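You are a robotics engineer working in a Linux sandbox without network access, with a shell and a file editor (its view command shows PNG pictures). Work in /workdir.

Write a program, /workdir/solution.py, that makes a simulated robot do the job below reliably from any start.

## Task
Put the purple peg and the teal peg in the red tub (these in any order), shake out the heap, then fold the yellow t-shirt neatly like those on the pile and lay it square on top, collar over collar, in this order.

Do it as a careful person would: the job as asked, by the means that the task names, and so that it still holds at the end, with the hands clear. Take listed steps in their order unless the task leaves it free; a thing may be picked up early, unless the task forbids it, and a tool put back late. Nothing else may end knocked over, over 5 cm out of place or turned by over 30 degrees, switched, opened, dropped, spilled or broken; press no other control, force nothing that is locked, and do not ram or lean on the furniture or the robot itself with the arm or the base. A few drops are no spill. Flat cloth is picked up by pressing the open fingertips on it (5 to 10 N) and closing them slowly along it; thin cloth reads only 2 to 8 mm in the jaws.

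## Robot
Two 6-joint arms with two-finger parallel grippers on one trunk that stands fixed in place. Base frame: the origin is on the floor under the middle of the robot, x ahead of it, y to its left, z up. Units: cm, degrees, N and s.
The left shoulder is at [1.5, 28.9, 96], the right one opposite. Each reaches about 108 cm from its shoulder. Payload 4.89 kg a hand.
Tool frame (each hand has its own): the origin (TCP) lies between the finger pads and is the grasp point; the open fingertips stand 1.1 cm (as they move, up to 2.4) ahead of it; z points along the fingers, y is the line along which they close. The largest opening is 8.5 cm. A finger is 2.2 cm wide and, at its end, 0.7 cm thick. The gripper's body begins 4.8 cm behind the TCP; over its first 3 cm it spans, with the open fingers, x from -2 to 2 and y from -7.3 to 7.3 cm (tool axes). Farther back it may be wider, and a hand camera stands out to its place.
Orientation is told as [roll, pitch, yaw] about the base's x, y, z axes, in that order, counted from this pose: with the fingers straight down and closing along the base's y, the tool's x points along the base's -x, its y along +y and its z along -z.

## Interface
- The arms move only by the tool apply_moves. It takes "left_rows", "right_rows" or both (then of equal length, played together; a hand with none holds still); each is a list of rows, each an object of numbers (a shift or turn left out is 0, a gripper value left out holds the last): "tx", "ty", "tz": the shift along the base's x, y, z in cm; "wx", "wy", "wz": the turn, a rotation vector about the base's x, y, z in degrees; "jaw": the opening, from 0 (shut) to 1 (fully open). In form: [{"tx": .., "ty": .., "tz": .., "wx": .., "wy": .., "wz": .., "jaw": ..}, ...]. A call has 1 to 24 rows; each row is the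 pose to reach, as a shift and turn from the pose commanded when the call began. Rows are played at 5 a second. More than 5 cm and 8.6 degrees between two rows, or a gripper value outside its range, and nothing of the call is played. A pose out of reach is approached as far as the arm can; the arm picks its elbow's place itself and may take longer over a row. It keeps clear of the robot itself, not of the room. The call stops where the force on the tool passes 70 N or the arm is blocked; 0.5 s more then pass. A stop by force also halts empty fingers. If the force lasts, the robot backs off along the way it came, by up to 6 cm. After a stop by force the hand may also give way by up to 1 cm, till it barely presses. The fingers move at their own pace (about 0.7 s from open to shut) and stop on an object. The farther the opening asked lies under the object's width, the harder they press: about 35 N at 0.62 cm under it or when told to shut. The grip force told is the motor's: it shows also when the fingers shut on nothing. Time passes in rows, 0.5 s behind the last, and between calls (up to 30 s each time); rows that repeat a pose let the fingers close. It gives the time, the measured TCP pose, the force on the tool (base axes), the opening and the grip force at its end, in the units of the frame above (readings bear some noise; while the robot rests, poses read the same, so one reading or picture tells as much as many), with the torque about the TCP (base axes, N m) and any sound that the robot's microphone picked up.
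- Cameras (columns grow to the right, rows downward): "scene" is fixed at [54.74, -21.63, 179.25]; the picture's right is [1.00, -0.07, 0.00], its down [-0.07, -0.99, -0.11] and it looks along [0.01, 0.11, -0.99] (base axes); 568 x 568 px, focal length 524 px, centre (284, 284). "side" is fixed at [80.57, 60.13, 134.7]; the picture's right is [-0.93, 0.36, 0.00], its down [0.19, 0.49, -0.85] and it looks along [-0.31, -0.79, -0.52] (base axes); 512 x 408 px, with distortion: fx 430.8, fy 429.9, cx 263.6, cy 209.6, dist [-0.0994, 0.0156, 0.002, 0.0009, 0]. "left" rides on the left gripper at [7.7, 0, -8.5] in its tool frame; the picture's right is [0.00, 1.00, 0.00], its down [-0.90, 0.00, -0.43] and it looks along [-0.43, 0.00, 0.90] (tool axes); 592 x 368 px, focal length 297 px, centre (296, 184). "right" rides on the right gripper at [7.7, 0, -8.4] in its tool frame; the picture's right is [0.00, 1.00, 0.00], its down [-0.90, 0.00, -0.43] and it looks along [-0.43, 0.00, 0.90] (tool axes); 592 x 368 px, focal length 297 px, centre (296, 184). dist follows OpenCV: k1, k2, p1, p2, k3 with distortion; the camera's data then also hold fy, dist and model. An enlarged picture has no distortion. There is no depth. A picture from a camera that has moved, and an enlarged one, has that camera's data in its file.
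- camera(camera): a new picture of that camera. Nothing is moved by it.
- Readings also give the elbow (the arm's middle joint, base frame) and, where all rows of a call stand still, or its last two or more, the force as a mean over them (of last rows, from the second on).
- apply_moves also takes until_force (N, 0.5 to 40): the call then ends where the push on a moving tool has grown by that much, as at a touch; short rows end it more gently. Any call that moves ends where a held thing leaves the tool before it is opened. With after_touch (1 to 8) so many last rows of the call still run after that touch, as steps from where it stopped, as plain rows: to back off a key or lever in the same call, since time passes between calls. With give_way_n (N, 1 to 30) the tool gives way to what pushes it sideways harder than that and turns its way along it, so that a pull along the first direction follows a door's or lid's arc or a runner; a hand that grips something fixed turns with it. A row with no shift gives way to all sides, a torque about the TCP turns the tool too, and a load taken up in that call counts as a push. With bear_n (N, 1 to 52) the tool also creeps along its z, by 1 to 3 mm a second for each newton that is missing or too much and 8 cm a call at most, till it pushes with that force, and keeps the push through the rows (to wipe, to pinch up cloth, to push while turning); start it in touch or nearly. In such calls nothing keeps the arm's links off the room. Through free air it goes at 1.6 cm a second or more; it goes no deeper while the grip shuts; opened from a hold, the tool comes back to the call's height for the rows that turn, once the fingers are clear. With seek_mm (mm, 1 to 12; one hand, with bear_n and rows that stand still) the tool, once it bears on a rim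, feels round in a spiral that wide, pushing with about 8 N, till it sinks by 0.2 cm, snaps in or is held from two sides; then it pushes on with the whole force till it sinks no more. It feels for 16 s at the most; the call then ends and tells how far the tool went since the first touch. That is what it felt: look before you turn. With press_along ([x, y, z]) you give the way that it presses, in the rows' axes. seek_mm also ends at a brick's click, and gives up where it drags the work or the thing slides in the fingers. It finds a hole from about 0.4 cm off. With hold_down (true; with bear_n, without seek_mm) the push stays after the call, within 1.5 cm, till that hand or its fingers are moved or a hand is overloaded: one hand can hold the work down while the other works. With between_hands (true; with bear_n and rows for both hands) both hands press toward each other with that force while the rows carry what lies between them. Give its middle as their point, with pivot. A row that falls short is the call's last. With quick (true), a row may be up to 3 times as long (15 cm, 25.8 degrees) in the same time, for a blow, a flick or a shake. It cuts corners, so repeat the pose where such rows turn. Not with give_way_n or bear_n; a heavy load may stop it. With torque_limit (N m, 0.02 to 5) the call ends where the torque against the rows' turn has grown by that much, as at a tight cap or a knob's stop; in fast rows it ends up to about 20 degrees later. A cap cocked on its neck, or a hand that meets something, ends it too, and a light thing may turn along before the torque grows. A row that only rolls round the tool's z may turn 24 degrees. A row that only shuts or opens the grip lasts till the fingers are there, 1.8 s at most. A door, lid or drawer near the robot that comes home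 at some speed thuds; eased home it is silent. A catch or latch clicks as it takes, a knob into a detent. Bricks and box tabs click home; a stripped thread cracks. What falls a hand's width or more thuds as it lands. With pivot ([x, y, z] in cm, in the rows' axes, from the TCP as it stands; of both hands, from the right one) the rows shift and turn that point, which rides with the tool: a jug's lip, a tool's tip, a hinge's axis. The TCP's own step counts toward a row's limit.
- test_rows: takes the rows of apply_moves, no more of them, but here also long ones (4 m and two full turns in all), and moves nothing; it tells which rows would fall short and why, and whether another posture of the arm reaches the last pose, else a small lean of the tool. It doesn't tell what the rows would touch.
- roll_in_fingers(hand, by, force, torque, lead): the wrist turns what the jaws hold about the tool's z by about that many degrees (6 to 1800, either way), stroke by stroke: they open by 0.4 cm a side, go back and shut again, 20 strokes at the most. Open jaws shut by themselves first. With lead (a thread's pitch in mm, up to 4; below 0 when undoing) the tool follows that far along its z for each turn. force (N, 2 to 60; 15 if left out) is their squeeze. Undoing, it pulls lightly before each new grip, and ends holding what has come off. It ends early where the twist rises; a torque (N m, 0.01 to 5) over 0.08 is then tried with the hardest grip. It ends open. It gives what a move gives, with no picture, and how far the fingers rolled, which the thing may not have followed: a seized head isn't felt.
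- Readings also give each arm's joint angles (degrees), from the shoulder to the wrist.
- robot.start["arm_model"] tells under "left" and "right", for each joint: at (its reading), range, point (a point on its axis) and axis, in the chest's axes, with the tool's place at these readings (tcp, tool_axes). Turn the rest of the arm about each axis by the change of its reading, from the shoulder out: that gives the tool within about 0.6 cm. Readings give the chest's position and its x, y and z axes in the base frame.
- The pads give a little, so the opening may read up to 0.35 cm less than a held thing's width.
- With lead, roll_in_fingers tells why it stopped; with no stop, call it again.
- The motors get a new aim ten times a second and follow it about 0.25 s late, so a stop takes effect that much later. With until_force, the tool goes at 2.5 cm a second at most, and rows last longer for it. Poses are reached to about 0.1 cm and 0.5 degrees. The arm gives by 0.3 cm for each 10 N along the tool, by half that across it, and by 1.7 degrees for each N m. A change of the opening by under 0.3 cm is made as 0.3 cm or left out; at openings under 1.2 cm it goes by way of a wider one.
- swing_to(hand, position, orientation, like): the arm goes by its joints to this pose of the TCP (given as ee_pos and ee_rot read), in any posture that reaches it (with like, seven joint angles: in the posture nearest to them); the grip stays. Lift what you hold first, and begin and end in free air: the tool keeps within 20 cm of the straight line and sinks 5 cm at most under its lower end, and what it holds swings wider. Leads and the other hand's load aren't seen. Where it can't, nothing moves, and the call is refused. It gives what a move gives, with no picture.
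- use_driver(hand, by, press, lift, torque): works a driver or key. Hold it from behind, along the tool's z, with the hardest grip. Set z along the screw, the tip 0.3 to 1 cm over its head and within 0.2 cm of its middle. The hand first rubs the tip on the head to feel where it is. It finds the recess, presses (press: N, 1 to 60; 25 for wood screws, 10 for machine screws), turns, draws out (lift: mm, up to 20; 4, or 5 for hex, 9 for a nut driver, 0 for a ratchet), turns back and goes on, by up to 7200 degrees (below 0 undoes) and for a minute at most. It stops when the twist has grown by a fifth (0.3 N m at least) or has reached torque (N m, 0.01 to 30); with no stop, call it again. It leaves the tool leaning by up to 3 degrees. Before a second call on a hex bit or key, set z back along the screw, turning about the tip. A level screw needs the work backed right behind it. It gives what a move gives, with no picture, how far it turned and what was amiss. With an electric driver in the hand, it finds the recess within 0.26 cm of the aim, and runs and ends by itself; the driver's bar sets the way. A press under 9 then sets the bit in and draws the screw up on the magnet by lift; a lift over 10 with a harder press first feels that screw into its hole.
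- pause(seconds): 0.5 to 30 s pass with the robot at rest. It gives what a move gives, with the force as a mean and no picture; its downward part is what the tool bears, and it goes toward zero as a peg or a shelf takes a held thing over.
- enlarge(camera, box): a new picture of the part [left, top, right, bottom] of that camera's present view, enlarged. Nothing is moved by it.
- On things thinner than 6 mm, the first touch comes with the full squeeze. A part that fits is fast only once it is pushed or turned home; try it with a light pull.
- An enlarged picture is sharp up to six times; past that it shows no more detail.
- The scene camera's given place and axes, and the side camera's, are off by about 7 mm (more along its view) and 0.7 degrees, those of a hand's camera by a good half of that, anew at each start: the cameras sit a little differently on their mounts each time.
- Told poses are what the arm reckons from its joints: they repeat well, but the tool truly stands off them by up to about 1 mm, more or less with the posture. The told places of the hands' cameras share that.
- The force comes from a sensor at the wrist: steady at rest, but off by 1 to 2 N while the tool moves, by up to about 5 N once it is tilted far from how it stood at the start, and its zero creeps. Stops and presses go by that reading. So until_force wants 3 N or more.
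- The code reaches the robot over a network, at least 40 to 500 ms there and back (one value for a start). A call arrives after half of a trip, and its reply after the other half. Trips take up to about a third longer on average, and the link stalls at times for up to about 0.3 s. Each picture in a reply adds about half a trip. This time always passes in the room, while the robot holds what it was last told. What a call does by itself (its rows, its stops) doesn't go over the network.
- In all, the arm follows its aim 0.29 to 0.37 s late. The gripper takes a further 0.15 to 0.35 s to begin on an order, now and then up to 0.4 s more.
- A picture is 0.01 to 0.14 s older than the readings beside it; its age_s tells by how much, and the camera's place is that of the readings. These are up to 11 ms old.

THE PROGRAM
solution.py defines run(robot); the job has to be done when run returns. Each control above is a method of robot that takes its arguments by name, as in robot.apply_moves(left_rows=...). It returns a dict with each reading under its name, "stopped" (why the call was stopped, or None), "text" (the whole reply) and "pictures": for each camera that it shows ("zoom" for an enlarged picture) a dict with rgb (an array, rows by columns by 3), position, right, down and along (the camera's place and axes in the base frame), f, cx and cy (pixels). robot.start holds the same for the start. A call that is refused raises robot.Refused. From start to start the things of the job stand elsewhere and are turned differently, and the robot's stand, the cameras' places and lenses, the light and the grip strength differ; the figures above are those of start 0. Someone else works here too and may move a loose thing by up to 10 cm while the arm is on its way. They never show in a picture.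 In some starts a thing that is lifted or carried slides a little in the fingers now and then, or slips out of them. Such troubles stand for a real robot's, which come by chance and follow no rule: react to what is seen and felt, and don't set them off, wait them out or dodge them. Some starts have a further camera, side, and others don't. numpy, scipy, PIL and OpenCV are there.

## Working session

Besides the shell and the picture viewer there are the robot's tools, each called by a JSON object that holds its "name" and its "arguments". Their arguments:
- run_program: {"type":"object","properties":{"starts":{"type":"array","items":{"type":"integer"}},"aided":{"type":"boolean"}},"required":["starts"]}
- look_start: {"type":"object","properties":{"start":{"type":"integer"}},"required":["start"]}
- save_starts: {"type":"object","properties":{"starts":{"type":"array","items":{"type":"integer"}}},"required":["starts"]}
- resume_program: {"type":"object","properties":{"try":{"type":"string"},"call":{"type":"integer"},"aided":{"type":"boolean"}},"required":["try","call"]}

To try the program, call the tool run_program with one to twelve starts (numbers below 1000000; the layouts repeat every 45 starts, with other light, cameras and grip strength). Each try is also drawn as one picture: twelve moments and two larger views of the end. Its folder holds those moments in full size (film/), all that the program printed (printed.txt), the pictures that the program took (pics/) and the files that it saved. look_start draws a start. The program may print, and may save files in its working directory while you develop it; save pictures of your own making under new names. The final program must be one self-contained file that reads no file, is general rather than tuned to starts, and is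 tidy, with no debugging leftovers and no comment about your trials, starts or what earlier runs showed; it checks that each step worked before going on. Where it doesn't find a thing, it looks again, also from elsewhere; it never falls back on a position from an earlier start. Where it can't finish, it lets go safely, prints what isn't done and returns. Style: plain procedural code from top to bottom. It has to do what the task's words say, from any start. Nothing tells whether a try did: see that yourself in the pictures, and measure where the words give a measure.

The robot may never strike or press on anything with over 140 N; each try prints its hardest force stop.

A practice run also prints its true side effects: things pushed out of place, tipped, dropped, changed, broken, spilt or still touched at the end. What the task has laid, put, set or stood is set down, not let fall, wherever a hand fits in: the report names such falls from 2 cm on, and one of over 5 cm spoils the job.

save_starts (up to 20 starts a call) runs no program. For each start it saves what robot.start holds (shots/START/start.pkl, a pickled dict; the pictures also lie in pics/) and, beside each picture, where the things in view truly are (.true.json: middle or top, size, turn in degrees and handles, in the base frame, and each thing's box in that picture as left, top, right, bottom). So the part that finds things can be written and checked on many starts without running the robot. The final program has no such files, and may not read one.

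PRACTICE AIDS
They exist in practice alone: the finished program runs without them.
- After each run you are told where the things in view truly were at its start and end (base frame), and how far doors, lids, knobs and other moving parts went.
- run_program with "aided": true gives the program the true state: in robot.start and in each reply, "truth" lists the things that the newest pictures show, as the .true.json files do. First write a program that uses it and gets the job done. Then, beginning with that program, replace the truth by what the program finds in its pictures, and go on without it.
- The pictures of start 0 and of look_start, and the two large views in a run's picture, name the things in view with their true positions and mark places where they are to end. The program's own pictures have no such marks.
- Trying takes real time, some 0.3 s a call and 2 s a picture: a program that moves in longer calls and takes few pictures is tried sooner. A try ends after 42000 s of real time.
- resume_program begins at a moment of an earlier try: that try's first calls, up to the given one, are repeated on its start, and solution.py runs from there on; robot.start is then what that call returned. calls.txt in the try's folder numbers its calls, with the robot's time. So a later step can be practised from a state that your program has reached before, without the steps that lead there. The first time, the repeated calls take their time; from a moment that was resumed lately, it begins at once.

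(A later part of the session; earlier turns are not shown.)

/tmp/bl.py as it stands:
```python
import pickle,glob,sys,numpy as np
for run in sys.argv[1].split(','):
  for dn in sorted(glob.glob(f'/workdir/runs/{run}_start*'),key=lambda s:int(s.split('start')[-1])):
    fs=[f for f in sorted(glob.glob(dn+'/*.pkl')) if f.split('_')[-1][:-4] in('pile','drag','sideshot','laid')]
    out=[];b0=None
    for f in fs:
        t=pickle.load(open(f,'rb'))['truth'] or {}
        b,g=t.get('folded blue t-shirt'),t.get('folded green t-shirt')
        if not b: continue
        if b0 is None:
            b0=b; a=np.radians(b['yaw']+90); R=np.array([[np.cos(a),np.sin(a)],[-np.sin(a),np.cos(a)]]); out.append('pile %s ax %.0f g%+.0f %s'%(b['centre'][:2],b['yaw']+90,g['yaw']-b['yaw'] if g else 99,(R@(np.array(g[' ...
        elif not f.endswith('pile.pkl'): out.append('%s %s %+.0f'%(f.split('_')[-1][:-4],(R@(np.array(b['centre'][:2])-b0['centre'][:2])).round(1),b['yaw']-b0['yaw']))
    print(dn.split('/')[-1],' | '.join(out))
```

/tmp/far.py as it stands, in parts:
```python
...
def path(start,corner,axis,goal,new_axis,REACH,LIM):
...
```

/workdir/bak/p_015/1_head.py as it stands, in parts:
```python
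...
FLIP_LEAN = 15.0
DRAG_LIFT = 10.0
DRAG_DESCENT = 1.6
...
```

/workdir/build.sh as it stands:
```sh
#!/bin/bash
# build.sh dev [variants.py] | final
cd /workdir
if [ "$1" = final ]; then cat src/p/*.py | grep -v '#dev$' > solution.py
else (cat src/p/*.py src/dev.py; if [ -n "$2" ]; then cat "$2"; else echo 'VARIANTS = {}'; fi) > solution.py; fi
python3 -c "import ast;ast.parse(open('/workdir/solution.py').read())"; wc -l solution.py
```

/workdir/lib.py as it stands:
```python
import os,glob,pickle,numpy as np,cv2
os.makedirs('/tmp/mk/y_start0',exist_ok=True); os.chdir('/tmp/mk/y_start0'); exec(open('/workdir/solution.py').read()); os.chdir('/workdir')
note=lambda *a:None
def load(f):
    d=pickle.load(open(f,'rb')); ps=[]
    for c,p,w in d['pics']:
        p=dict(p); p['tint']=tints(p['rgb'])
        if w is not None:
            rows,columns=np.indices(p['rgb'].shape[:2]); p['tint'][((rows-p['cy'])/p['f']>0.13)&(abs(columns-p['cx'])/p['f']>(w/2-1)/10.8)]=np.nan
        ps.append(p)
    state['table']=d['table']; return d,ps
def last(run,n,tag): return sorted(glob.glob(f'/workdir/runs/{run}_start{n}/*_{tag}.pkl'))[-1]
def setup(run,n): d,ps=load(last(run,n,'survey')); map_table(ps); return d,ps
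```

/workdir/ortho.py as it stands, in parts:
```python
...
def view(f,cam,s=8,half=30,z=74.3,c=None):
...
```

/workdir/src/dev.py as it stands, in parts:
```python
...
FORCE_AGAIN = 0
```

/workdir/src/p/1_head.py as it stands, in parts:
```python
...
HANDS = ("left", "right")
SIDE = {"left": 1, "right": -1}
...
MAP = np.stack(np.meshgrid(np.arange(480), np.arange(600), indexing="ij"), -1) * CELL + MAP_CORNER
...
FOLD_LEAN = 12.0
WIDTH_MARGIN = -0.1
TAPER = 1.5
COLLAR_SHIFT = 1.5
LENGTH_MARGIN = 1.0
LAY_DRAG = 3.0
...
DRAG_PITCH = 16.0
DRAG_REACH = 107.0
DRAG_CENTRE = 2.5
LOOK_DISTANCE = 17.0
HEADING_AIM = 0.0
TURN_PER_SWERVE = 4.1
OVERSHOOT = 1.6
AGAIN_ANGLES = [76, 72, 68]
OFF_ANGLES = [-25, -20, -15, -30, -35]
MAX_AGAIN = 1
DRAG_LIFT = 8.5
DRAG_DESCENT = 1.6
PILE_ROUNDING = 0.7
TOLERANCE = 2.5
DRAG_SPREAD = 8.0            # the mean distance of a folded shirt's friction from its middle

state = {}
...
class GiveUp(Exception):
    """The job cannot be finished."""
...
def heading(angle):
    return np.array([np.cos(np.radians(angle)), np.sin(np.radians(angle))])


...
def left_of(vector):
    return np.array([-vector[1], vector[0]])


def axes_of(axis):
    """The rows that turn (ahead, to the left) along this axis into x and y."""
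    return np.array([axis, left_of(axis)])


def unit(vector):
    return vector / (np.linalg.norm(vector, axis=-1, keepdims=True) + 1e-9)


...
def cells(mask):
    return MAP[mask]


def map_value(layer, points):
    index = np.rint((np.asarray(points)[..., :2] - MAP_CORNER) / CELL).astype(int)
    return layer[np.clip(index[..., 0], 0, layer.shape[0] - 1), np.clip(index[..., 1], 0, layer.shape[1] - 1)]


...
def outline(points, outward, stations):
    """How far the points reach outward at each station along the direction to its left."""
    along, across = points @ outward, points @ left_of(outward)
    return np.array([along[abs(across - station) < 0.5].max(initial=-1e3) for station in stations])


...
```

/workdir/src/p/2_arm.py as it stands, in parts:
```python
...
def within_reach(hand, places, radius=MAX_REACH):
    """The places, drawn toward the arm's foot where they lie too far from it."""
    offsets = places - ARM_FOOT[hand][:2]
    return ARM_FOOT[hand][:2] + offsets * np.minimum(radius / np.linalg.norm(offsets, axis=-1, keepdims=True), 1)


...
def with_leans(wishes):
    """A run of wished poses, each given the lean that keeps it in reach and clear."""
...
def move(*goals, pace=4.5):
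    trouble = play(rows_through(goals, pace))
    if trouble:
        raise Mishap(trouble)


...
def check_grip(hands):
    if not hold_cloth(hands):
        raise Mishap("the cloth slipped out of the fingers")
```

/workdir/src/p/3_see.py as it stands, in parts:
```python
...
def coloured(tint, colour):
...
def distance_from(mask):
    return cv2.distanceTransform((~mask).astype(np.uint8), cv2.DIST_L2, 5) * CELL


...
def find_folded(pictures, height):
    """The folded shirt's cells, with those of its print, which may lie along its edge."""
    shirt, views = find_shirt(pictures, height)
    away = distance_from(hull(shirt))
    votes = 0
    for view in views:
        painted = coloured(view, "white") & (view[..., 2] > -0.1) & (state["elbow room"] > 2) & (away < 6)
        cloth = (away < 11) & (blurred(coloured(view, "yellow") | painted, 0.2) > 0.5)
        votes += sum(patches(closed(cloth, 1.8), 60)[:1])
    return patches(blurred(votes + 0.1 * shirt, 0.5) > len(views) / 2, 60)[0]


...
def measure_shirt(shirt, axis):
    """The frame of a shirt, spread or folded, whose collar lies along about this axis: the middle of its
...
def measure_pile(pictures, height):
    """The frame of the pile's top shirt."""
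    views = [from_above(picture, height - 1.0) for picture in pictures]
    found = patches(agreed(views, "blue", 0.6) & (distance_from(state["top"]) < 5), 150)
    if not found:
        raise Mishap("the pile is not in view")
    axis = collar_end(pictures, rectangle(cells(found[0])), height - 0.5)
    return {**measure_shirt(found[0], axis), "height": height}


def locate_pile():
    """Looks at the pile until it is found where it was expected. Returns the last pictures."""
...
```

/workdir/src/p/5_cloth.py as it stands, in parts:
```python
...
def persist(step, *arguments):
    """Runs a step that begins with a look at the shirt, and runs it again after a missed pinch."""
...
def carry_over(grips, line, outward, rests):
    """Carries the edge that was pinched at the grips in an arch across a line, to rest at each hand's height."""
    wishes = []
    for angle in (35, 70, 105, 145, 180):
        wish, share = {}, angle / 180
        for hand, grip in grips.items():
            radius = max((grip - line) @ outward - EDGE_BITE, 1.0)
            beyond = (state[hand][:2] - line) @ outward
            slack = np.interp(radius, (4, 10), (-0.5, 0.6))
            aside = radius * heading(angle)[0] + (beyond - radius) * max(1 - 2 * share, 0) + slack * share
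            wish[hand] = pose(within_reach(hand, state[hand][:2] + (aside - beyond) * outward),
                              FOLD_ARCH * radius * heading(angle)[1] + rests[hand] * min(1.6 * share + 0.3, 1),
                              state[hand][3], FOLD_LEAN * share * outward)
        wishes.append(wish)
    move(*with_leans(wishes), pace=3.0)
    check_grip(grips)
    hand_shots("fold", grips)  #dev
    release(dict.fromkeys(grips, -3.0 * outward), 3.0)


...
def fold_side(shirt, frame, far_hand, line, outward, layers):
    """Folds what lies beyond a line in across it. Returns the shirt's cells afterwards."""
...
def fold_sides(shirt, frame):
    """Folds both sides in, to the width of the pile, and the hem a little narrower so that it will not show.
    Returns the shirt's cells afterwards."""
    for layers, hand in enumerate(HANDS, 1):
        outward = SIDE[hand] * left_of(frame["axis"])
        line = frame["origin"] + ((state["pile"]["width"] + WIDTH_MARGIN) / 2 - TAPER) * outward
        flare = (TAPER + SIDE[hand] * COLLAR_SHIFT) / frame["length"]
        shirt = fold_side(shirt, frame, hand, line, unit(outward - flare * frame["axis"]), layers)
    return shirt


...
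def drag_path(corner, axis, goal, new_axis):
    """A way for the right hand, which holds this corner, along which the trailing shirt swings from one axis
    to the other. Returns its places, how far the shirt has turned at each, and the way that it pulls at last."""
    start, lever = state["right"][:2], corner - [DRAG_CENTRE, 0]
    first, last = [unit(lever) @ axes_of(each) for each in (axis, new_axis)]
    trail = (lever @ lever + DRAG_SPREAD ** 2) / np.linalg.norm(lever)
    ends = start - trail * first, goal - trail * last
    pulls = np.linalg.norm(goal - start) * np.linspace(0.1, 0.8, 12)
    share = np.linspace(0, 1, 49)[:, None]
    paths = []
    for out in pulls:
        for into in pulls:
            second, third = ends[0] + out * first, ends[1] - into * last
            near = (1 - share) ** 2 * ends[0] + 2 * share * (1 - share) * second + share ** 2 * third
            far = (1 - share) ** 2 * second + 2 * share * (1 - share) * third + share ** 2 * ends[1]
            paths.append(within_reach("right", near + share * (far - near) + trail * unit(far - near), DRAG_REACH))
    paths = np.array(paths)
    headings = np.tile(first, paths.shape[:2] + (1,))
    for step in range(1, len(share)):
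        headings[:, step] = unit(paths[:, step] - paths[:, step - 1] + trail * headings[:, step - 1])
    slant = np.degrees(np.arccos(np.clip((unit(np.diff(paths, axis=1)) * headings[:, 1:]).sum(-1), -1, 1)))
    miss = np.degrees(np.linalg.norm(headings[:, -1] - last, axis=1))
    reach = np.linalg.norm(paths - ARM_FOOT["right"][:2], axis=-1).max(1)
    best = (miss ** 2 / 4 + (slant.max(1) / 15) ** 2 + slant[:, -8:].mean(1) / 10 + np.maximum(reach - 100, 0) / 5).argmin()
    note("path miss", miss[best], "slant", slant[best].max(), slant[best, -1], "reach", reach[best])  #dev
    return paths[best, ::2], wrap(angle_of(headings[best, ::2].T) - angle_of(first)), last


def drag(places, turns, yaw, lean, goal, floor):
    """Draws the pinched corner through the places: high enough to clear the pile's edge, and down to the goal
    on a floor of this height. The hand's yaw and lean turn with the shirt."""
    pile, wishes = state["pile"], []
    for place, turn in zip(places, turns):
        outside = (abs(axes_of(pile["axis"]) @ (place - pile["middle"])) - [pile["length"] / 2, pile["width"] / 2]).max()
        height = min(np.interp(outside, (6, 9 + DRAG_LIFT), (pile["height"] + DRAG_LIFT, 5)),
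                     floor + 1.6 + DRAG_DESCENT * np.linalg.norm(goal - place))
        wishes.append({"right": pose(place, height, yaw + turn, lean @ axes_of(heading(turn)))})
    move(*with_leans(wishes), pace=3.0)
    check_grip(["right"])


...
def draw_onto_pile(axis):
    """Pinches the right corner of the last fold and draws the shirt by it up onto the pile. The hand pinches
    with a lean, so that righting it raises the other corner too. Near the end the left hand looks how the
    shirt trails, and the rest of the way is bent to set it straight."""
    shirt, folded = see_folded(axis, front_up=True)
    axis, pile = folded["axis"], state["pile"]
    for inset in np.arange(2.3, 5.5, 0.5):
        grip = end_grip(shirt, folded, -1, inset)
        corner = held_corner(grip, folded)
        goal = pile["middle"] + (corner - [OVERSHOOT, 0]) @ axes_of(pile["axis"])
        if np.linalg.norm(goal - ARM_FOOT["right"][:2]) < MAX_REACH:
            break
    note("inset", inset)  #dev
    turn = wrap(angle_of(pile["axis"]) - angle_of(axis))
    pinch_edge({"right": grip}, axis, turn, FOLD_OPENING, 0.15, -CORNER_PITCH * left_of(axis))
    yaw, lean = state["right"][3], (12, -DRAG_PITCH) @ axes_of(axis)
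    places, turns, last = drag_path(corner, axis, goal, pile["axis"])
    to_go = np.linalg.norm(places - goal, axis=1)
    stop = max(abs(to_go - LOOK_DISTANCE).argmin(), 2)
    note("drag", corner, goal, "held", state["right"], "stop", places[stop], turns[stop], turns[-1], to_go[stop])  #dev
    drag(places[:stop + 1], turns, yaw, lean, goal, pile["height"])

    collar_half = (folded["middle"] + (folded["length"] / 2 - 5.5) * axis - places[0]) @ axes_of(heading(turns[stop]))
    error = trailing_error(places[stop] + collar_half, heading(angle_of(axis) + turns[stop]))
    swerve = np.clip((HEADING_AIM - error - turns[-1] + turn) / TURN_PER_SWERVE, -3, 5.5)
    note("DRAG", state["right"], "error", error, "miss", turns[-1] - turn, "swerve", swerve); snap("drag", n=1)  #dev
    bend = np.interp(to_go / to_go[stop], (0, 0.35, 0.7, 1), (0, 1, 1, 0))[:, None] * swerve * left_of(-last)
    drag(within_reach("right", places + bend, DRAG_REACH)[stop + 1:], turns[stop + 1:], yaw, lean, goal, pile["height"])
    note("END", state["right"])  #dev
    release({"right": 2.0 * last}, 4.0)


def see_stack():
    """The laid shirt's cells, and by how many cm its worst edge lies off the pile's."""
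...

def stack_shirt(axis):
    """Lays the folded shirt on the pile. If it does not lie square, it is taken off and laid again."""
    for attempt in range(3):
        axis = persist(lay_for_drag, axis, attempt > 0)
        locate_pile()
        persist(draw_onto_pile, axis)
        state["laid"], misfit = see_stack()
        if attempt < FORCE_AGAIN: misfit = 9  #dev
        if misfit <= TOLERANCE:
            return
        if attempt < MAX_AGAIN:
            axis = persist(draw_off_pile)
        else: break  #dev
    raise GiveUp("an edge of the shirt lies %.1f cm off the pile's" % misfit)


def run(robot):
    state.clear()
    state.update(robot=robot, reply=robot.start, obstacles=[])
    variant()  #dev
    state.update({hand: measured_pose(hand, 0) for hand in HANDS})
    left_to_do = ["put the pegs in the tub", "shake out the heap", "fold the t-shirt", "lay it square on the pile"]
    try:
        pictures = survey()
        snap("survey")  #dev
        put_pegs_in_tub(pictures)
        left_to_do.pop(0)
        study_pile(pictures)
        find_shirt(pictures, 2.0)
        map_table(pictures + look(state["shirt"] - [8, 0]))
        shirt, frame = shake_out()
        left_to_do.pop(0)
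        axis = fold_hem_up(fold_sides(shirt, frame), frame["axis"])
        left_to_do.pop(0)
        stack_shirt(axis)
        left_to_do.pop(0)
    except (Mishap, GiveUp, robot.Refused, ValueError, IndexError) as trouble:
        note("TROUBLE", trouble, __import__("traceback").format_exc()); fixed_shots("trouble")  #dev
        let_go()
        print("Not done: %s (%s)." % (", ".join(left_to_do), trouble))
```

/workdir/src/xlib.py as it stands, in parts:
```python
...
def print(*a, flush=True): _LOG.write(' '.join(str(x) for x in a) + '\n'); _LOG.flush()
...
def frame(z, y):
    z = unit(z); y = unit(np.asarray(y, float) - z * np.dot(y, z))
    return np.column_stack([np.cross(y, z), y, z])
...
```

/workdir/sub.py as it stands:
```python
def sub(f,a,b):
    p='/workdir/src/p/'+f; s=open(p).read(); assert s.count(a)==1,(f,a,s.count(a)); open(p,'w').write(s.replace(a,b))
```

```bash
cd /workdir; python3 score.py 015 | cut -c1-170; python3 /tmp/bl.py 015,016 | cut -c1-150
```

```text
20 -
015 21   19.5x23.6 f+0.7 c-0.0 l+1.3 r-0.8 fill0.86 own 19.2x23.3 a-0 fill 0.86 out 1.4 neck [11.  -0.7] (0.1, 3.8) seen pile off [-0.5  0.2] 1.8
015 22   21.2x25.5 f+3.8 c-1.2 l+0.9 r+1.5 fill0.79 own 21.0x25.2 a-1 fill 0.79 out 1.6 neck [ 9.8 -7.5] (0.0, 4.2) seen pile off [-1.5 -0.1] 0.7
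015 23   22.0x25.2 f+1.1 c+1.2 l+1.7 r+1.4 fill0.84 own 21.6x25.0 a+1 fill 0.84 out 1.4 neck [12.4 -0.8] (-0.5, 4.0) seen pile off [-0.8 -0.3] 0.9
015 24   21.1x24.8 f+0.5 c+1.3 l-2.2 r+4.4 fill0.82 own 21.3x23.2 a-7 fill 0.84 out 1.7 neck [12.  -4.8] (-0.4, 4.0) seen pile off [-0.5 -0.7] 0.4
015 25   22.0x24.3 f+0.3 c+1.2 l+2.0 r+1.1 fill0.80 own 21.4x24.1 a+4 fill 0.81 out 1.7 neck [11.7 -0.3] (0.1, 4.5) seen pile off [-0.6 -0.3] 0.5
015 229  21.6x20.9 f-2.4 c+0.4 l+2.2 r+0.5 fill0.84 own 20.5x21.3 a-2 fill 0.84 out 1.4 neck [ 9.9 -2.5] (0.6, 5.6) seen pile off [-0.1  0.1] 0.5
015 230  20.0x23.3 f-1.7 c+2.0 l-0.5 r+1.6 fill0.88 own 19.7x23.0 a-0 fill 0.88 out 1.4 neck [13.2 -1.2] (-1.8, 3.9) seen pile off [ 0.1 -0.3] 1.1
015 233  21.6x23.1 f-0.8 c+0.9 l+2.5 r+0.3 fill0.82 own 21.2x23.0 a+2 fill 0.82 out 1.7 neck [11.4  3.7] (0.0, 4.4) seen pile off [-0.6 -0.2] 0.2
015 236  22.2x25.6 f+1.9 c+0.8 l+3.3 r-0.0 fill0.74 own 20.5x24.9 a+8 fill 0.81 out 1.9 neck [10.7  5. ] (0.1, 4.3) seen pile off [-0.6 -0.7] -0.2
015 238  23.5x23.8 f+0.0 c+0.9 l+2.8 r+1.8 fill0.86 own 23.3x23.6 a+1 fill 0.86 out 1.7 neck [12.6 -1.1] (-1.4, 3.5) seen pile off [-0.8 -0. ] 1.2
015 239  19.8x25.4 f+0.6 c+1.9 l-0.7 r+1.5 fill0.74 own 19.4x24.5 a-5 fill 0.76 out 1.5 neck [11.6 -2.9] (0.3, 4.7) seen pile off [-0.3  0.1] 0.9
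015_start20 pile [96.0, -42.0] ax 48 g-2 [1.2 0.6] | drag [0. 0.] +0 | drag [0. 0.] +0 | drag [0. 0.] +0 | drag [0. 0.] +0 | drag [0. 0.] +0
015_start21 pile [101.2, -37.6] ax 65 g-2 [1.  0.6] | drag [0. 0.] +0 | drag [0. 0.] +0 | drag [0. 0.] +0 | drag [0. 0.] +0 | drag [0. 0.] +0 | laid [
015_start22 pile [97.7, -47.2] ax 26 g-3 [0.8 0.6] | drag [ 0.1 -0. ] +0 | drag [ 0.1 -0. ] +0 | drag [0. 0.] +0 | drag [0. 0.] +0 | drag [0. 0.] +0 |
015_start23 pile [99.3, -53.9] ax 52 g-3 [1.3 0.8] | drag [0. 0.] +0 | drag [0. 0.] +0 | drag [0. 0.] +0 | drag [0. 0.] +0 | drag [0. 0.] +0 | laid [0
015_start24 pile [107.5, -47.1] ax 53 g-3 [1.3 0.9] | drag [0. 0.] +0 | drag [0. 0.] +0 | drag [0. 0.] +0 | drag [0. 0.] +0 | drag [0. 0.] +0 | laid [
015_start25 pile [108.2, -35.9] ax 47 g-3 [1.  0.4] | drag [0. 0.] +0 | drag [0. 0.] +0 | drag [0. 0.] +0 | drag [0. 0.] +0 | drag [0. 0.] +0 | laid [
015_start229 pile [99.0, -55.6] ax 33 g-3 [0.9 0.1] | drag [0. 0.] +0 | drag [0. 0.] +0 | drag [0. 0.] +0 | drag [0. 0.] +0 | drag [0. 0.] +0 | laid [
015_start230 pile [103.8, -46.7] ax 49 g-3 [1.2 0.6] | drag [0. 0.] +0 | drag [0. 0.] +0 | drag [-0.4 -0.3] -2 | drag [-0.4 -0.3] -2 | drag [-0.4 -0.3
015_start233 pile [98.6, -46.5] ax 47 g-3 [1.  0.4] | drag [0. 0.] +0 | drag [0. 0.] +0 | drag [0. 0.] +0 | drag [0. 0.] +0 | drag [0. 0.] +0 | laid [
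015_start236 pile [109.9, -31.9] ax 36 g-3 [ 1.  -0.1] | drag [0. 0.] +0 | drag [0. 0.] +0 | drag [0. 0.] +0 | drag [0. 0.] +0 | drag [0. 0.] +0 | lai
015_start238 pile [99.4, -43.0] ax 38 g-3 [ 1.  -0.2] | drag [0. 0.] +0 | drag [0. 0.] +0 | drag [-0.9 -0.7] -4 | drag [-0.9 -0.7] -4 | drag [-0.9 -0.
015_start239 pile [102.7, -44.1] ax 23 g-2 [0.7 0.7] | drag [0. 0.] +0 | drag [0. 0.] +0 | drag [0. 0.] +0 | drag [0. 0.] +0 | drag [0. 0.] +0 | laid 
016_start270 pile [101.1, -43.8] ax 53 g-3 [1.3 0.7] | drag [0. 0.] +0 | sideshot [0. 0.] +0 | laid [-0.6 -0.2] -3
016_start273 pile [108.3, -49.7] ax 36 g-2 [ 1.  -0.3] | drag [ 0.  -0.1] +0 | sideshot [ 0.  -0.1] +0 | laid [-5.9 -3.1] -27
016_start274 pile [99.0, -55.6] ax 33 g-3 [0.9 0.1]
016_start278 pile [98.6, -46.5] ax 47 g-3 [1.  0.4] | drag [0. 0.] +0 | sideshot [0. 0.] +0 | laid [-1.7 -0.8] -13
016_start280 pile [110.0, -31.4] ax 57 g-2 [1.2 1. ] | drag [0. 0.] +0 | sideshot [0. 0.] +0
016_start281 pile [109.9, -31.9] ax 36 g-3 [ 1.  -0.1] | drag [0. 0.] +0 | sideshot [0. 0.] +0
016_start283 pile [99.4, -43.0] ax 38 g-3 [ 1.  -0.2] | drag [0. 0.] +0 | sideshot [0. 0.] +0 | laid [-2.7 -0.5] -4
016_start284 pile [102.7, -44.1] ax 23 g-2 [0.7 0.7] | drag [0. 0.] +0 | sideshot [0. 0.] +0 | laid [-0.7 -0.3] -6
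016_start290 pile [96.0, -42.0] ax 48 g-2 [1.2 0.6] | drag [0. 0.] +0 | sideshot [0. 0.] +0 | laid [-2.2 -0.4] -14
016_start292 pile [97.7, -47.2] ax 26 g-3 [0.8 0.6] | drag [ 0.1 -0.2] -3 | sideshot [ 0.1 -0.2] -3 | laid [ 0.1 -0.2] -3
016_start294 pile [107.5, -47.1] ax 53 g-3 [1.3 0.9] | drag [-0.2 -0.2] -1 | sideshot [-0.2 -0.2] -1 | laid [-1.6 -0.7] -2
016_start295 pile [108.2, -35.9] ax 47 g-3 [1.  0.4] | drag [0. 0.] +0 | sideshot [0. 0.] +0 | laid [-1.5 -0.9] -8
```

View /workdir/pics/m.png

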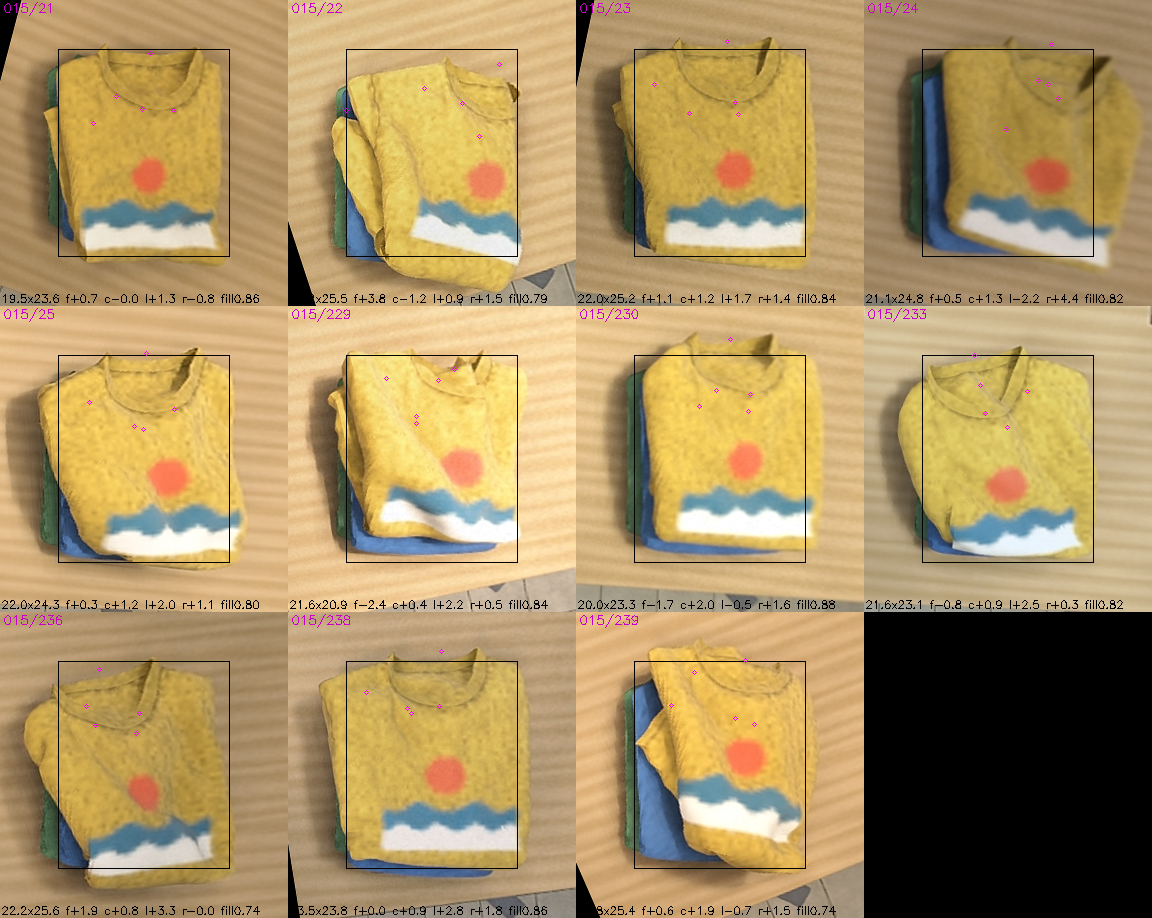

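```bash
cd /workdir; cat > /tmp/ed.py <<'E'
import sys; sys.path.insert(0,'/workdir')
from sub import sub
sub('1_head.py','WIDTH_MARGIN = -0.1','WIDTH_MARGIN = -0.5')
sub('1_head.py','LENGTH_MARGIN = 1.0','LENGTH_MARGIN = 0.8')
sub('1_head.py','DRAG_REACH = 107.0','DRAG_REACH = 108.8')
sub('1_head.py','''HEADING_AIM = 0.0
TURN_PER_SWERVE = 4.1
OVERSHOOT = 1.6
''','''HEADING_AIM = -3.5
TURN_PER_SWERVE = 3.9
OVERSHOOT = np.array([0.4, 0.25])
''')
sub('1_head.py','DRAG_LIFT = 8.5','DRAG_LIFT = 10.0')
sub('1_head.py','TOLERANCE = 2.5\n','TOLERANCE = 2.5\nPLAIN_MISFIT = 3.2\n')
sub('5_cloth.py','''    for layers, hand in enumerate(HANDS, 1):
        outward = SIDE[hand] * left_of(frame["axis"])
        line = frame["origin"] + ((state["pile"]["width"] + WIDTH_MARGIN) / 2 - TAPER) * outward
        flare = (TAPER + SIDE[hand] * COLLAR_SHIFT) / frame["length"]
        shirt = fold_side(shirt, frame, hand, line, unit(outward - flare * frame["axis"]), layers)
    return shirt
''','''    excess = 0.0
    for layers, hand, reach in zip((1, 2), HANDS, frame["sides"]):
        outward = SIDE[hand] * left_of(frame["axis"])
        line = frame["origin"] + ((state["pile"]["width"] + WIDTH_MARGIN) / 2 - TAPER - excess) * outward
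        outward = unit(outward - (TAPER + SIDE[hand] * COLLAR_SHIFT) / frame["length"] * frame["axis"])
        bunched = np.clip(0.2 * (frame["length"] / 2 + 0.4 - reach), -0.3, 0.6)
        shirt = fold_side(shirt, frame, hand, line + bunched * outward, outward, layers)
        upper_half = -SIDE[hand] * frame["length"] * np.linspace(0.5, 0.85, 7)
        excess = np.clip(np.median(outline(cells(shirt) - line, outward, upper_half)), -1.2, 1.2)
        note("excess", bunched, excess)  #dev
    return shirt
''')
sub('5_cloth.py','''    best = (miss ** 2 / 4 + (slant.max(1) / 15) ** 2 + slant[:, -8:].mean(1) / 10 + np.maximum(reach - 100, 0) / 5).argmin()
''','''    hook = np.maximum(slant[:, -8:].max(1) - 50, 0)
    best = ((miss ** 2 + hook ** 2) / 4 + (slant.max(1) / 15) ** 2 + slant[:, -8:].mean(1) / 10
            + np.maximum(reach - 100, 0) / 5).argmin()
''')
sub('5_cloth.py','def drag(places, turns, yaw, lean, goal, floor):','def drag(places, turns, yaw, lean, goal, floor, pace=3.0):')
sub('5_cloth.py','''    move(*with_leans(wishes), pace=3.0)
    check_grip(["right"])''','''    move(*with_leans(wishes), pace=pace)
    check_grip(["right"])''')
sub('5_cloth.py','(corner - [OVERSHOOT, 0])','(corner - OVERSHOOT)')
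sub('5_cloth.py','''    swerve = np.clip((HEADING_AIM - error - turns[-1] + turn) / TURN_PER_SWERVE, -3, 5.5)
''','''    swerve = np.clip((HEADING_AIM - error - 1.5 * (turns[-1] - turn)) / TURN_PER_SWERVE, -1.5, 5.5)
''')
sub('5_cloth.py','''    bend = np.interp(to_go / to_go[stop], (0, 0.35, 0.7, 1), (0, 1, 1, 0))[:, None] * swerve * left_of(-last)
    drag(within_reach("right", places + bend, DRAG_REACH)[stop + 1:], turns[stop + 1:], yaw, lean, goal, pile["height"])
''','''    shares = np.array([0.85, 0.65, 0.45, 0.33, 0.22, 0.11, 0])
    rest = np.column_stack([np.interp(-shares * to_go[stop], -to_go[stop:], each[stop:]) for each in (*places.T, turns)])
    bend = np.interp(shares, (0, 0.35, 0.7, 1), (0, 1, 1, 0))[:, None] * swerve * left_of(-last)
    drag(within_reach("right", rest[:, :2] + bend, DRAG_REACH), rest[:, 2], yaw, lean, goal, pile["height"], 4.9)
''')
sub('3_see.py','''    for view in views:
        painted = coloured(view, "white") & (view[..., 2] > -0.1) & (state["elbow room"] > 2) & (away < 6)
''','''    for picture, view in zip(pictures, views):
        *camera, above = picture["position"] - [0, 0, state["table"]]
        before_table = map_value(distance_from(~state["top"]), camera + (MAP - camera) * above / (above - height)) > 1
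        painted = coloured(view, "white") & (view[..., 2] > -0.1) & (state["elbow room"] > 2) & (away < 6) & before_table
''')
E
python3 /tmp/ed.py; ./build.sh dev; cat > /tmp/mis.py <<'E'
import sys
exec(open('/workdir/lib.py').read())
np.set_printoptions(precision=1,suppress=True,linewidth=220)
for run in sys.argv[1].split(','):
  for dn in sorted(glob.glob(f'/workdir/runs/{run}_start*')):
    n=dn.split('start')[-1]; fs=sorted(glob.glob(dn+'/*_laid.pkl'))
    if not fs: continue
    setup(run,n)
    for f in fs:
        d,ps=load(f); state['pile']=pile=d['pile']; pile_pictures=lambda:ps; snap=lambda *a:0
        out=[]; note=lambda *a:out.append(a); m,mis=see_stack(); a=out[-1]
        b=d['truth'].get('folded blue t-shirt'); s=''
        if b:
            c,ax=np.array(b['centre'][:2]),heading(b['yaw']+90); P=(cells(m)-c)@axes_of(ax).T
            s=(abs(np.percentile(P,(.2,99.8),0))-[11.45,9.45]).ravel()
        print(run,n.ljust(3),'misfit %.1f'%mis,a[3],a[5],'true',s)
E
python3 /tmp/mis.py 016,017
```

```text
1441 solution.py
016 270 misfit 3.3 [-1.6  3.3  2.7 -1.1] [2.2 0.7 0.7 1. ] true [-2.5  2.5  2.8 -1.2]
016 273 misfit 8.1 [-0.6 -0.1 -1.3 -1.2] [8.1 5.4 0.6 1. ] true [-4.4 -3.8  1.7  4.9]
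016 278 misfit 4.6 [-2.3  2.3  2.4 -1.4] [4.6 0.7 0.6 1.8] true [-5.4 -0.2  3.9  1.3]
016 283 misfit 4.7 [-1.9  0.8  1.2 -0.2] [4.7 0.7 0.7 0.7] true [-4.8 -0.1  3.2  0.5]
016 284 misfit 3.4 [ 0.2  3.2  0.3 -3.1] [0.7 0.7 0.7 3.4] true [-0.7  2.4 -0.3 -2.7]
016 290 misfit 4.9 [-1.8  1.6  1.  -3.3] [4.9 0.7 0.6 4.3] true [-5.5 -0.4  3.3 -1.4]
016 292 misfit 1.8 [-1.5 -0.4  1.8 -1.6] [1.4 0.7 0.7 1.4] true [-1.7 -0.6  1.2 -1.8]
016 294 misfit 2.8 [-1.1 -0.6  0.8  0.3] [2.8 0.7 0.7 0.7] true [-2.3 -0.2  2.2  1.1]
016 295 misfit 3.1 [-1.1  0.4  1.5  0.1] [3.1 0.7 0.7 0.7] true [-2.2 -0.1  1.3  1.9]
017 26  misfit 4.2 [ 1.  -0.8 -1.1 -1. ] [4.2 0.6 0.5 1.1] true [-3.9 -2.3  2.1  0.6]
017 26  misfit 2.0 [ 0.5 -2.  -0.6  1.3] [0.7 0.7 0.7 0.7] true [ 0.8 -1.9 -1.1  1.2]
017 27  misfit 2.0 [ 1.6 -2.   0.3  1.9] [0.7 0.7 0.7 0.7] true [ 1.6 -2.7 -1.4  2.1]
017 27  misfit 2.7 [ 0.3 -0.4  0.3  2.7] [0.7 0.7 0.7 0.7] true [ 0.5 -1.2 -1.3  3. ]
017 28  misfit 1.1 [ 1.  -0.   0.   1.1] [0.7 0.7 0.7 0.7] true [ 0.9 -0.3 -0.2  1.5]
017 28  misfit 4.7 [-0.6  0.5 -0.5  4.7] [0.7 0.7 0.7 0.7] true [-0.5  0.2 -1.1  4.8]
017 29  misfit 2.6 [ 0.  -1.8  0.2  2.6] [0.7 0.7 0.7 0.7] true [ 0.6 -0.8 -1.   1.7]
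017 29  misfit 3.2 [-0.9  0.5 -1.5  3.2] [0.7 0.7 0.7 0.7] true [-0.4  1.3 -2.7  2.2]
017 315 misfit 2.6 [ 1.2 -0.6 -0.6  2.6] [0.7 0.7 0.7 0.7] true [ 1.7 -0.5 -1.3  2.4]
017 315 misfit 4.0 [ 0.5  1.  -1.1  4. ] [0.7 0.7 0.7 0.7] true [ 1.1  1.1 -1.9  3.9]
017 318 misfit 2.1 [ 2.1 -1.9 -0.3  1.4] [0.7 0.7 0.7 0.7] true [ 2.1 -1.9 -1.   1.2]
017 318 misfit 2.1 [-1.7 -0.2  2.1  1.5] [1.6 0.7 0.7 0.7] true [-1.6 -0.3  1.4  1.2]
017 319 misfit 1.3 [ 0.2 -1.3  0.4  1. ] [0.7 0.7 0.7 0.7] true [-0.1 -0.8  1.   0.9]
017 319 misfit 3.6 [-0.6  0.6 -0.8  1.3] [3.6 0.7 0.7 0.7] true [-3.  -0.7  1.3  2.8]
017 323 misfit 1.3 [-0.  -1.  -0.9  1.3] [0.7 0.7 0.7 0.7] true [ 0.3 -1.1 -2.3  0.8]
017 323 misfit 3.4 [-1.4  0.5 -0.1  3.4] [1.2 0.7 0.7 0.7] true [-1.   0.4 -1.5  2.9]
017 326 misfit 2.2 [ 2.2 -0.  -0.7  0.9] [0.7 0.7 0.7 0.7] true [ 2.6  0.1 -1.6  0.7]
017 326 misfit 5.1 [-0.6 -0.2  0.2  5.1] [0.7 0.7 0.7 0.7] true [-0.1 -0.1 -0.7  4.9]
017 329 misfit 0.7 [ 0.7 -0.2 -0.3  0.4] [0.7 0.7 0.7 0.7] true [ 1.7 -0.1 -1.7  0. ]
017 329 misfit 1.1 [ 0.6 -0.3 -1.1  0.5] [0.7 0.7 0.7 0.7] true [ 1.8 -0.2 -2.6  0. ]
017 335 misfit 6.8 [-0.5  0.2 -1.5  0.2] [6.8 0.7 0.7 0.7] true [-6.4 -3.3  4.1  4.5]
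017 335 misfit 4.0 [-2.9  0.8 -0.   4. ] [0.7 0.7 0.7 0.7] true [-2.6  0.6 -0.1  4.3]
017 337 misfit 1.0 [-0.4  0.4  1.   0.2] [0.8 0.7 0.7 0.7] true [-1.2 -0.1  1.1  1. ]
017 337 misfit 2.9 [-1.3  0.9  0.6  2.9] [0.7 0.7 0.7 0.7] true [-1.2  1.1  0.4  2.9]
```

```bash
cd /workdir; cat > /tmp/ed.py <<'E'
import sys; sys.path.insert(0,'/workdir')
from sub import sub
sub('1_head.py','OVERSHOOT = np.array([0.4, 0.25])','OVERSHOOT = np.array([1.1, 0.25])')
sub('1_head.py','MAX_AGAIN = 1\n','')
sub('3_see.py','''    return {**measure_shirt(found[0], axis), "height": height}
''','''    frame = measure_shirt(found[0], axis)
    return {**frame, "middle": frame["middle"] + COLLAR_STAND / 2 * frame["axis"], "height": height}
''')
sub('1_head.py','PILE_ROUNDING = 0.7\n','PILE_ROUNDING = 0.7\nCOLLAR_STAND = 1.4\n')
s=open('/workdir/src/p/5_cloth.py').read()
a=s.index('def stack_shirt'); b=s.index('def run(')
s=s[:a]+'''def stack_shirt(axis):
    """Lays the folded shirt on the pile. If it plainly lies askew, it is taken off and laid once more."""
    for again in (False, True):
        axis = persist(lay_for_drag, axis, again)
        locate_pile()
        persist(draw_onto_pile, axis)
        state["laid"], misfit = see_stack()
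        if FORCE_AGAIN and not again: misfit = 9  #dev
        if again or misfit < PLAIN_MISFIT:
            break
        axis = persist(draw_off_pile)
    if misfit > TOLERANCE:
        raise GiveUp("an edge of the shirt lies %.1f cm off the pile's" % misfit)


'''+s[b:]
open('/workdir/src/p/5_cloth.py','w').write(s)
E
python3 /tmp/ed.py; cat > src/v18.py <<'E'
VARIANTS = {n: dict(DRAG_LIFT=11.0) for n in (386, 363, 389, 373, 377, 369)}
E
./build.sh dev src/v18.py; time ./mockall.sh; for n in 3 11 10 8; do grep -E "^(path miss|drag |DRAG|END|excess|  TIGHT)" /tmp/mk/x_start$n/log.txt | cut -c1-200; done
```

```text
1441 solution.py
start 0 sim 237 cpu 7.0 stage 8 {}
start 1 sim 241 cpu 6.8 stage 8 {}
start 2 sim 238 cpu 6.3 stage 8 {}
start 3 sim 240 cpu 7.2 stage 8 {('pinch', 1): [0.0, 1.3, 0.0]}
start 4 sim 247 cpu 7.5 stage 8 {}
start 5 sim 236 cpu 6.6 stage 8 {('pinch', 3): [0.0, 1.9, 0.0]}
start 6 sim 237 cpu 6.8 stage 8 {}
start 7 sim 238 cpu 6.2 stage 8 {}
start 8 sim 241 cpu 6.3 stage 8 {}
start 9 sim 243 cpu 6.1 stage 8 {}
start 10 sim 239 cpu 9.1 stage 8 {}
start 11 sim 243 cpu 6.2 stage 8 {}
start 12 sim 239 cpu 7.2 stage 8 {('travel', 5): [1.3, 0.0, 0.0]}
start 13 sim 238 cpu 8.3 stage 8 {}
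start 14 sim 236 cpu 6.9 stage 8 {}
start 15 sim 244 cpu 6.5 stage 8 {('feel', 0): [0.0, 0.0, 1.2]}
start 16 sim 245 cpu 7.8 stage 8 {}
start 17 sim 238 cpu 6.6 stage 8 {}
start 18 sim 243 cpu 6.4 stage 8 {}
start 19 sim 240 cpu 6.3 stage 8 {}
excess -0.3 -1.2
excess -0.3 -1.2
path miss 9.005 slant 51.06 34.35 reach 108.8
drag [-8.3 -6.7] [105.6 -60.4] held [ 87.8 -11.1  74.7  34.8  26.3  18.3   0. ] stop [114.8 -45.1] -45.89 -79.76 17.78
DRAG [114.8 -45.1  87.9 -11.1  58.    8.7   0. ] error -16.02 miss 9.014 swerve -0.2555
END [105.6 -60.4  79.5 -45.   24.8  -2.8   0. ]
excess -0.3 -1.2
excess -0.3 -1.2
path miss 16.91 slant 54.82 37.41 reach 108.8
drag [-8.3 -6.7] [107.3 -42.3] held [89.8  2.9 74.7 34.8 26.3 18.3  0. ] stop [113.8 -27.3] -40.36 -71.83 16.39
  TIGHT drag<draw_onto_pile overlap 0 strain [0 0.6943] [ 52.   36.  112.    0.    0.    0.    8.5] [105.2   2.8  79.   44.9  52.9  24.8   0. ]
  TIGHT drag<draw_onto_pile overlap 0 strain [0 0.6165] [ 52.   36.  112.    0.    0.    0.    8.5] [105.9   1.   79.   40.2  54.5  24.5   0. ]
DRAG [113.8 -27.3  87.9  -5.6  57.1  10.4   0. ] error -14.11 miss 16.97 swerve -1.5
END [107.3 -42.3  79.5 -37.   25.   -0.1   0. ]
excess -0.3 -1.2
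excess -0.3 -1.2
path miss 5.192 slant 34.44 30.5 reach 108.8
drag [-8.3 -6.7] [111.4 -42.6] held [94.8  6.9 74.7 34.8 26.3 18.3  0. ] stop [113.4 -24.7] -39.56 -62.6 17.98
DRAG [113.4 -24.7  87.9  -4.8  51.9  15.6   0. ] error -14.3 miss 5.194 swerve 0.7704
END [111.4 -42.6  79.5 -27.8  39.8   3.1   0. ]
excess -0.3 -1.2
excess -0.3 -1.2
path miss 1.246 slant 39.18 22.33 reach 103
drag [-8.3 -6.7] [ 98.  -57.6] held [ 82.8 -10.1  74.7  34.8  26.3  18.3   0. ] stop [106.6 -41.6] -46.68 -76.56 18.2
DRAG [106.6 -41.6  88.1 -11.9  28.1  13.5   0. ] error -7.478 miss 1.246 swerve 0.5407
END [ 98.  -57.6  79.7 -41.8  19.9  -1.7   0. ]
real	1m12.973s
user	2m16.154s
sys	0m3.643s
```

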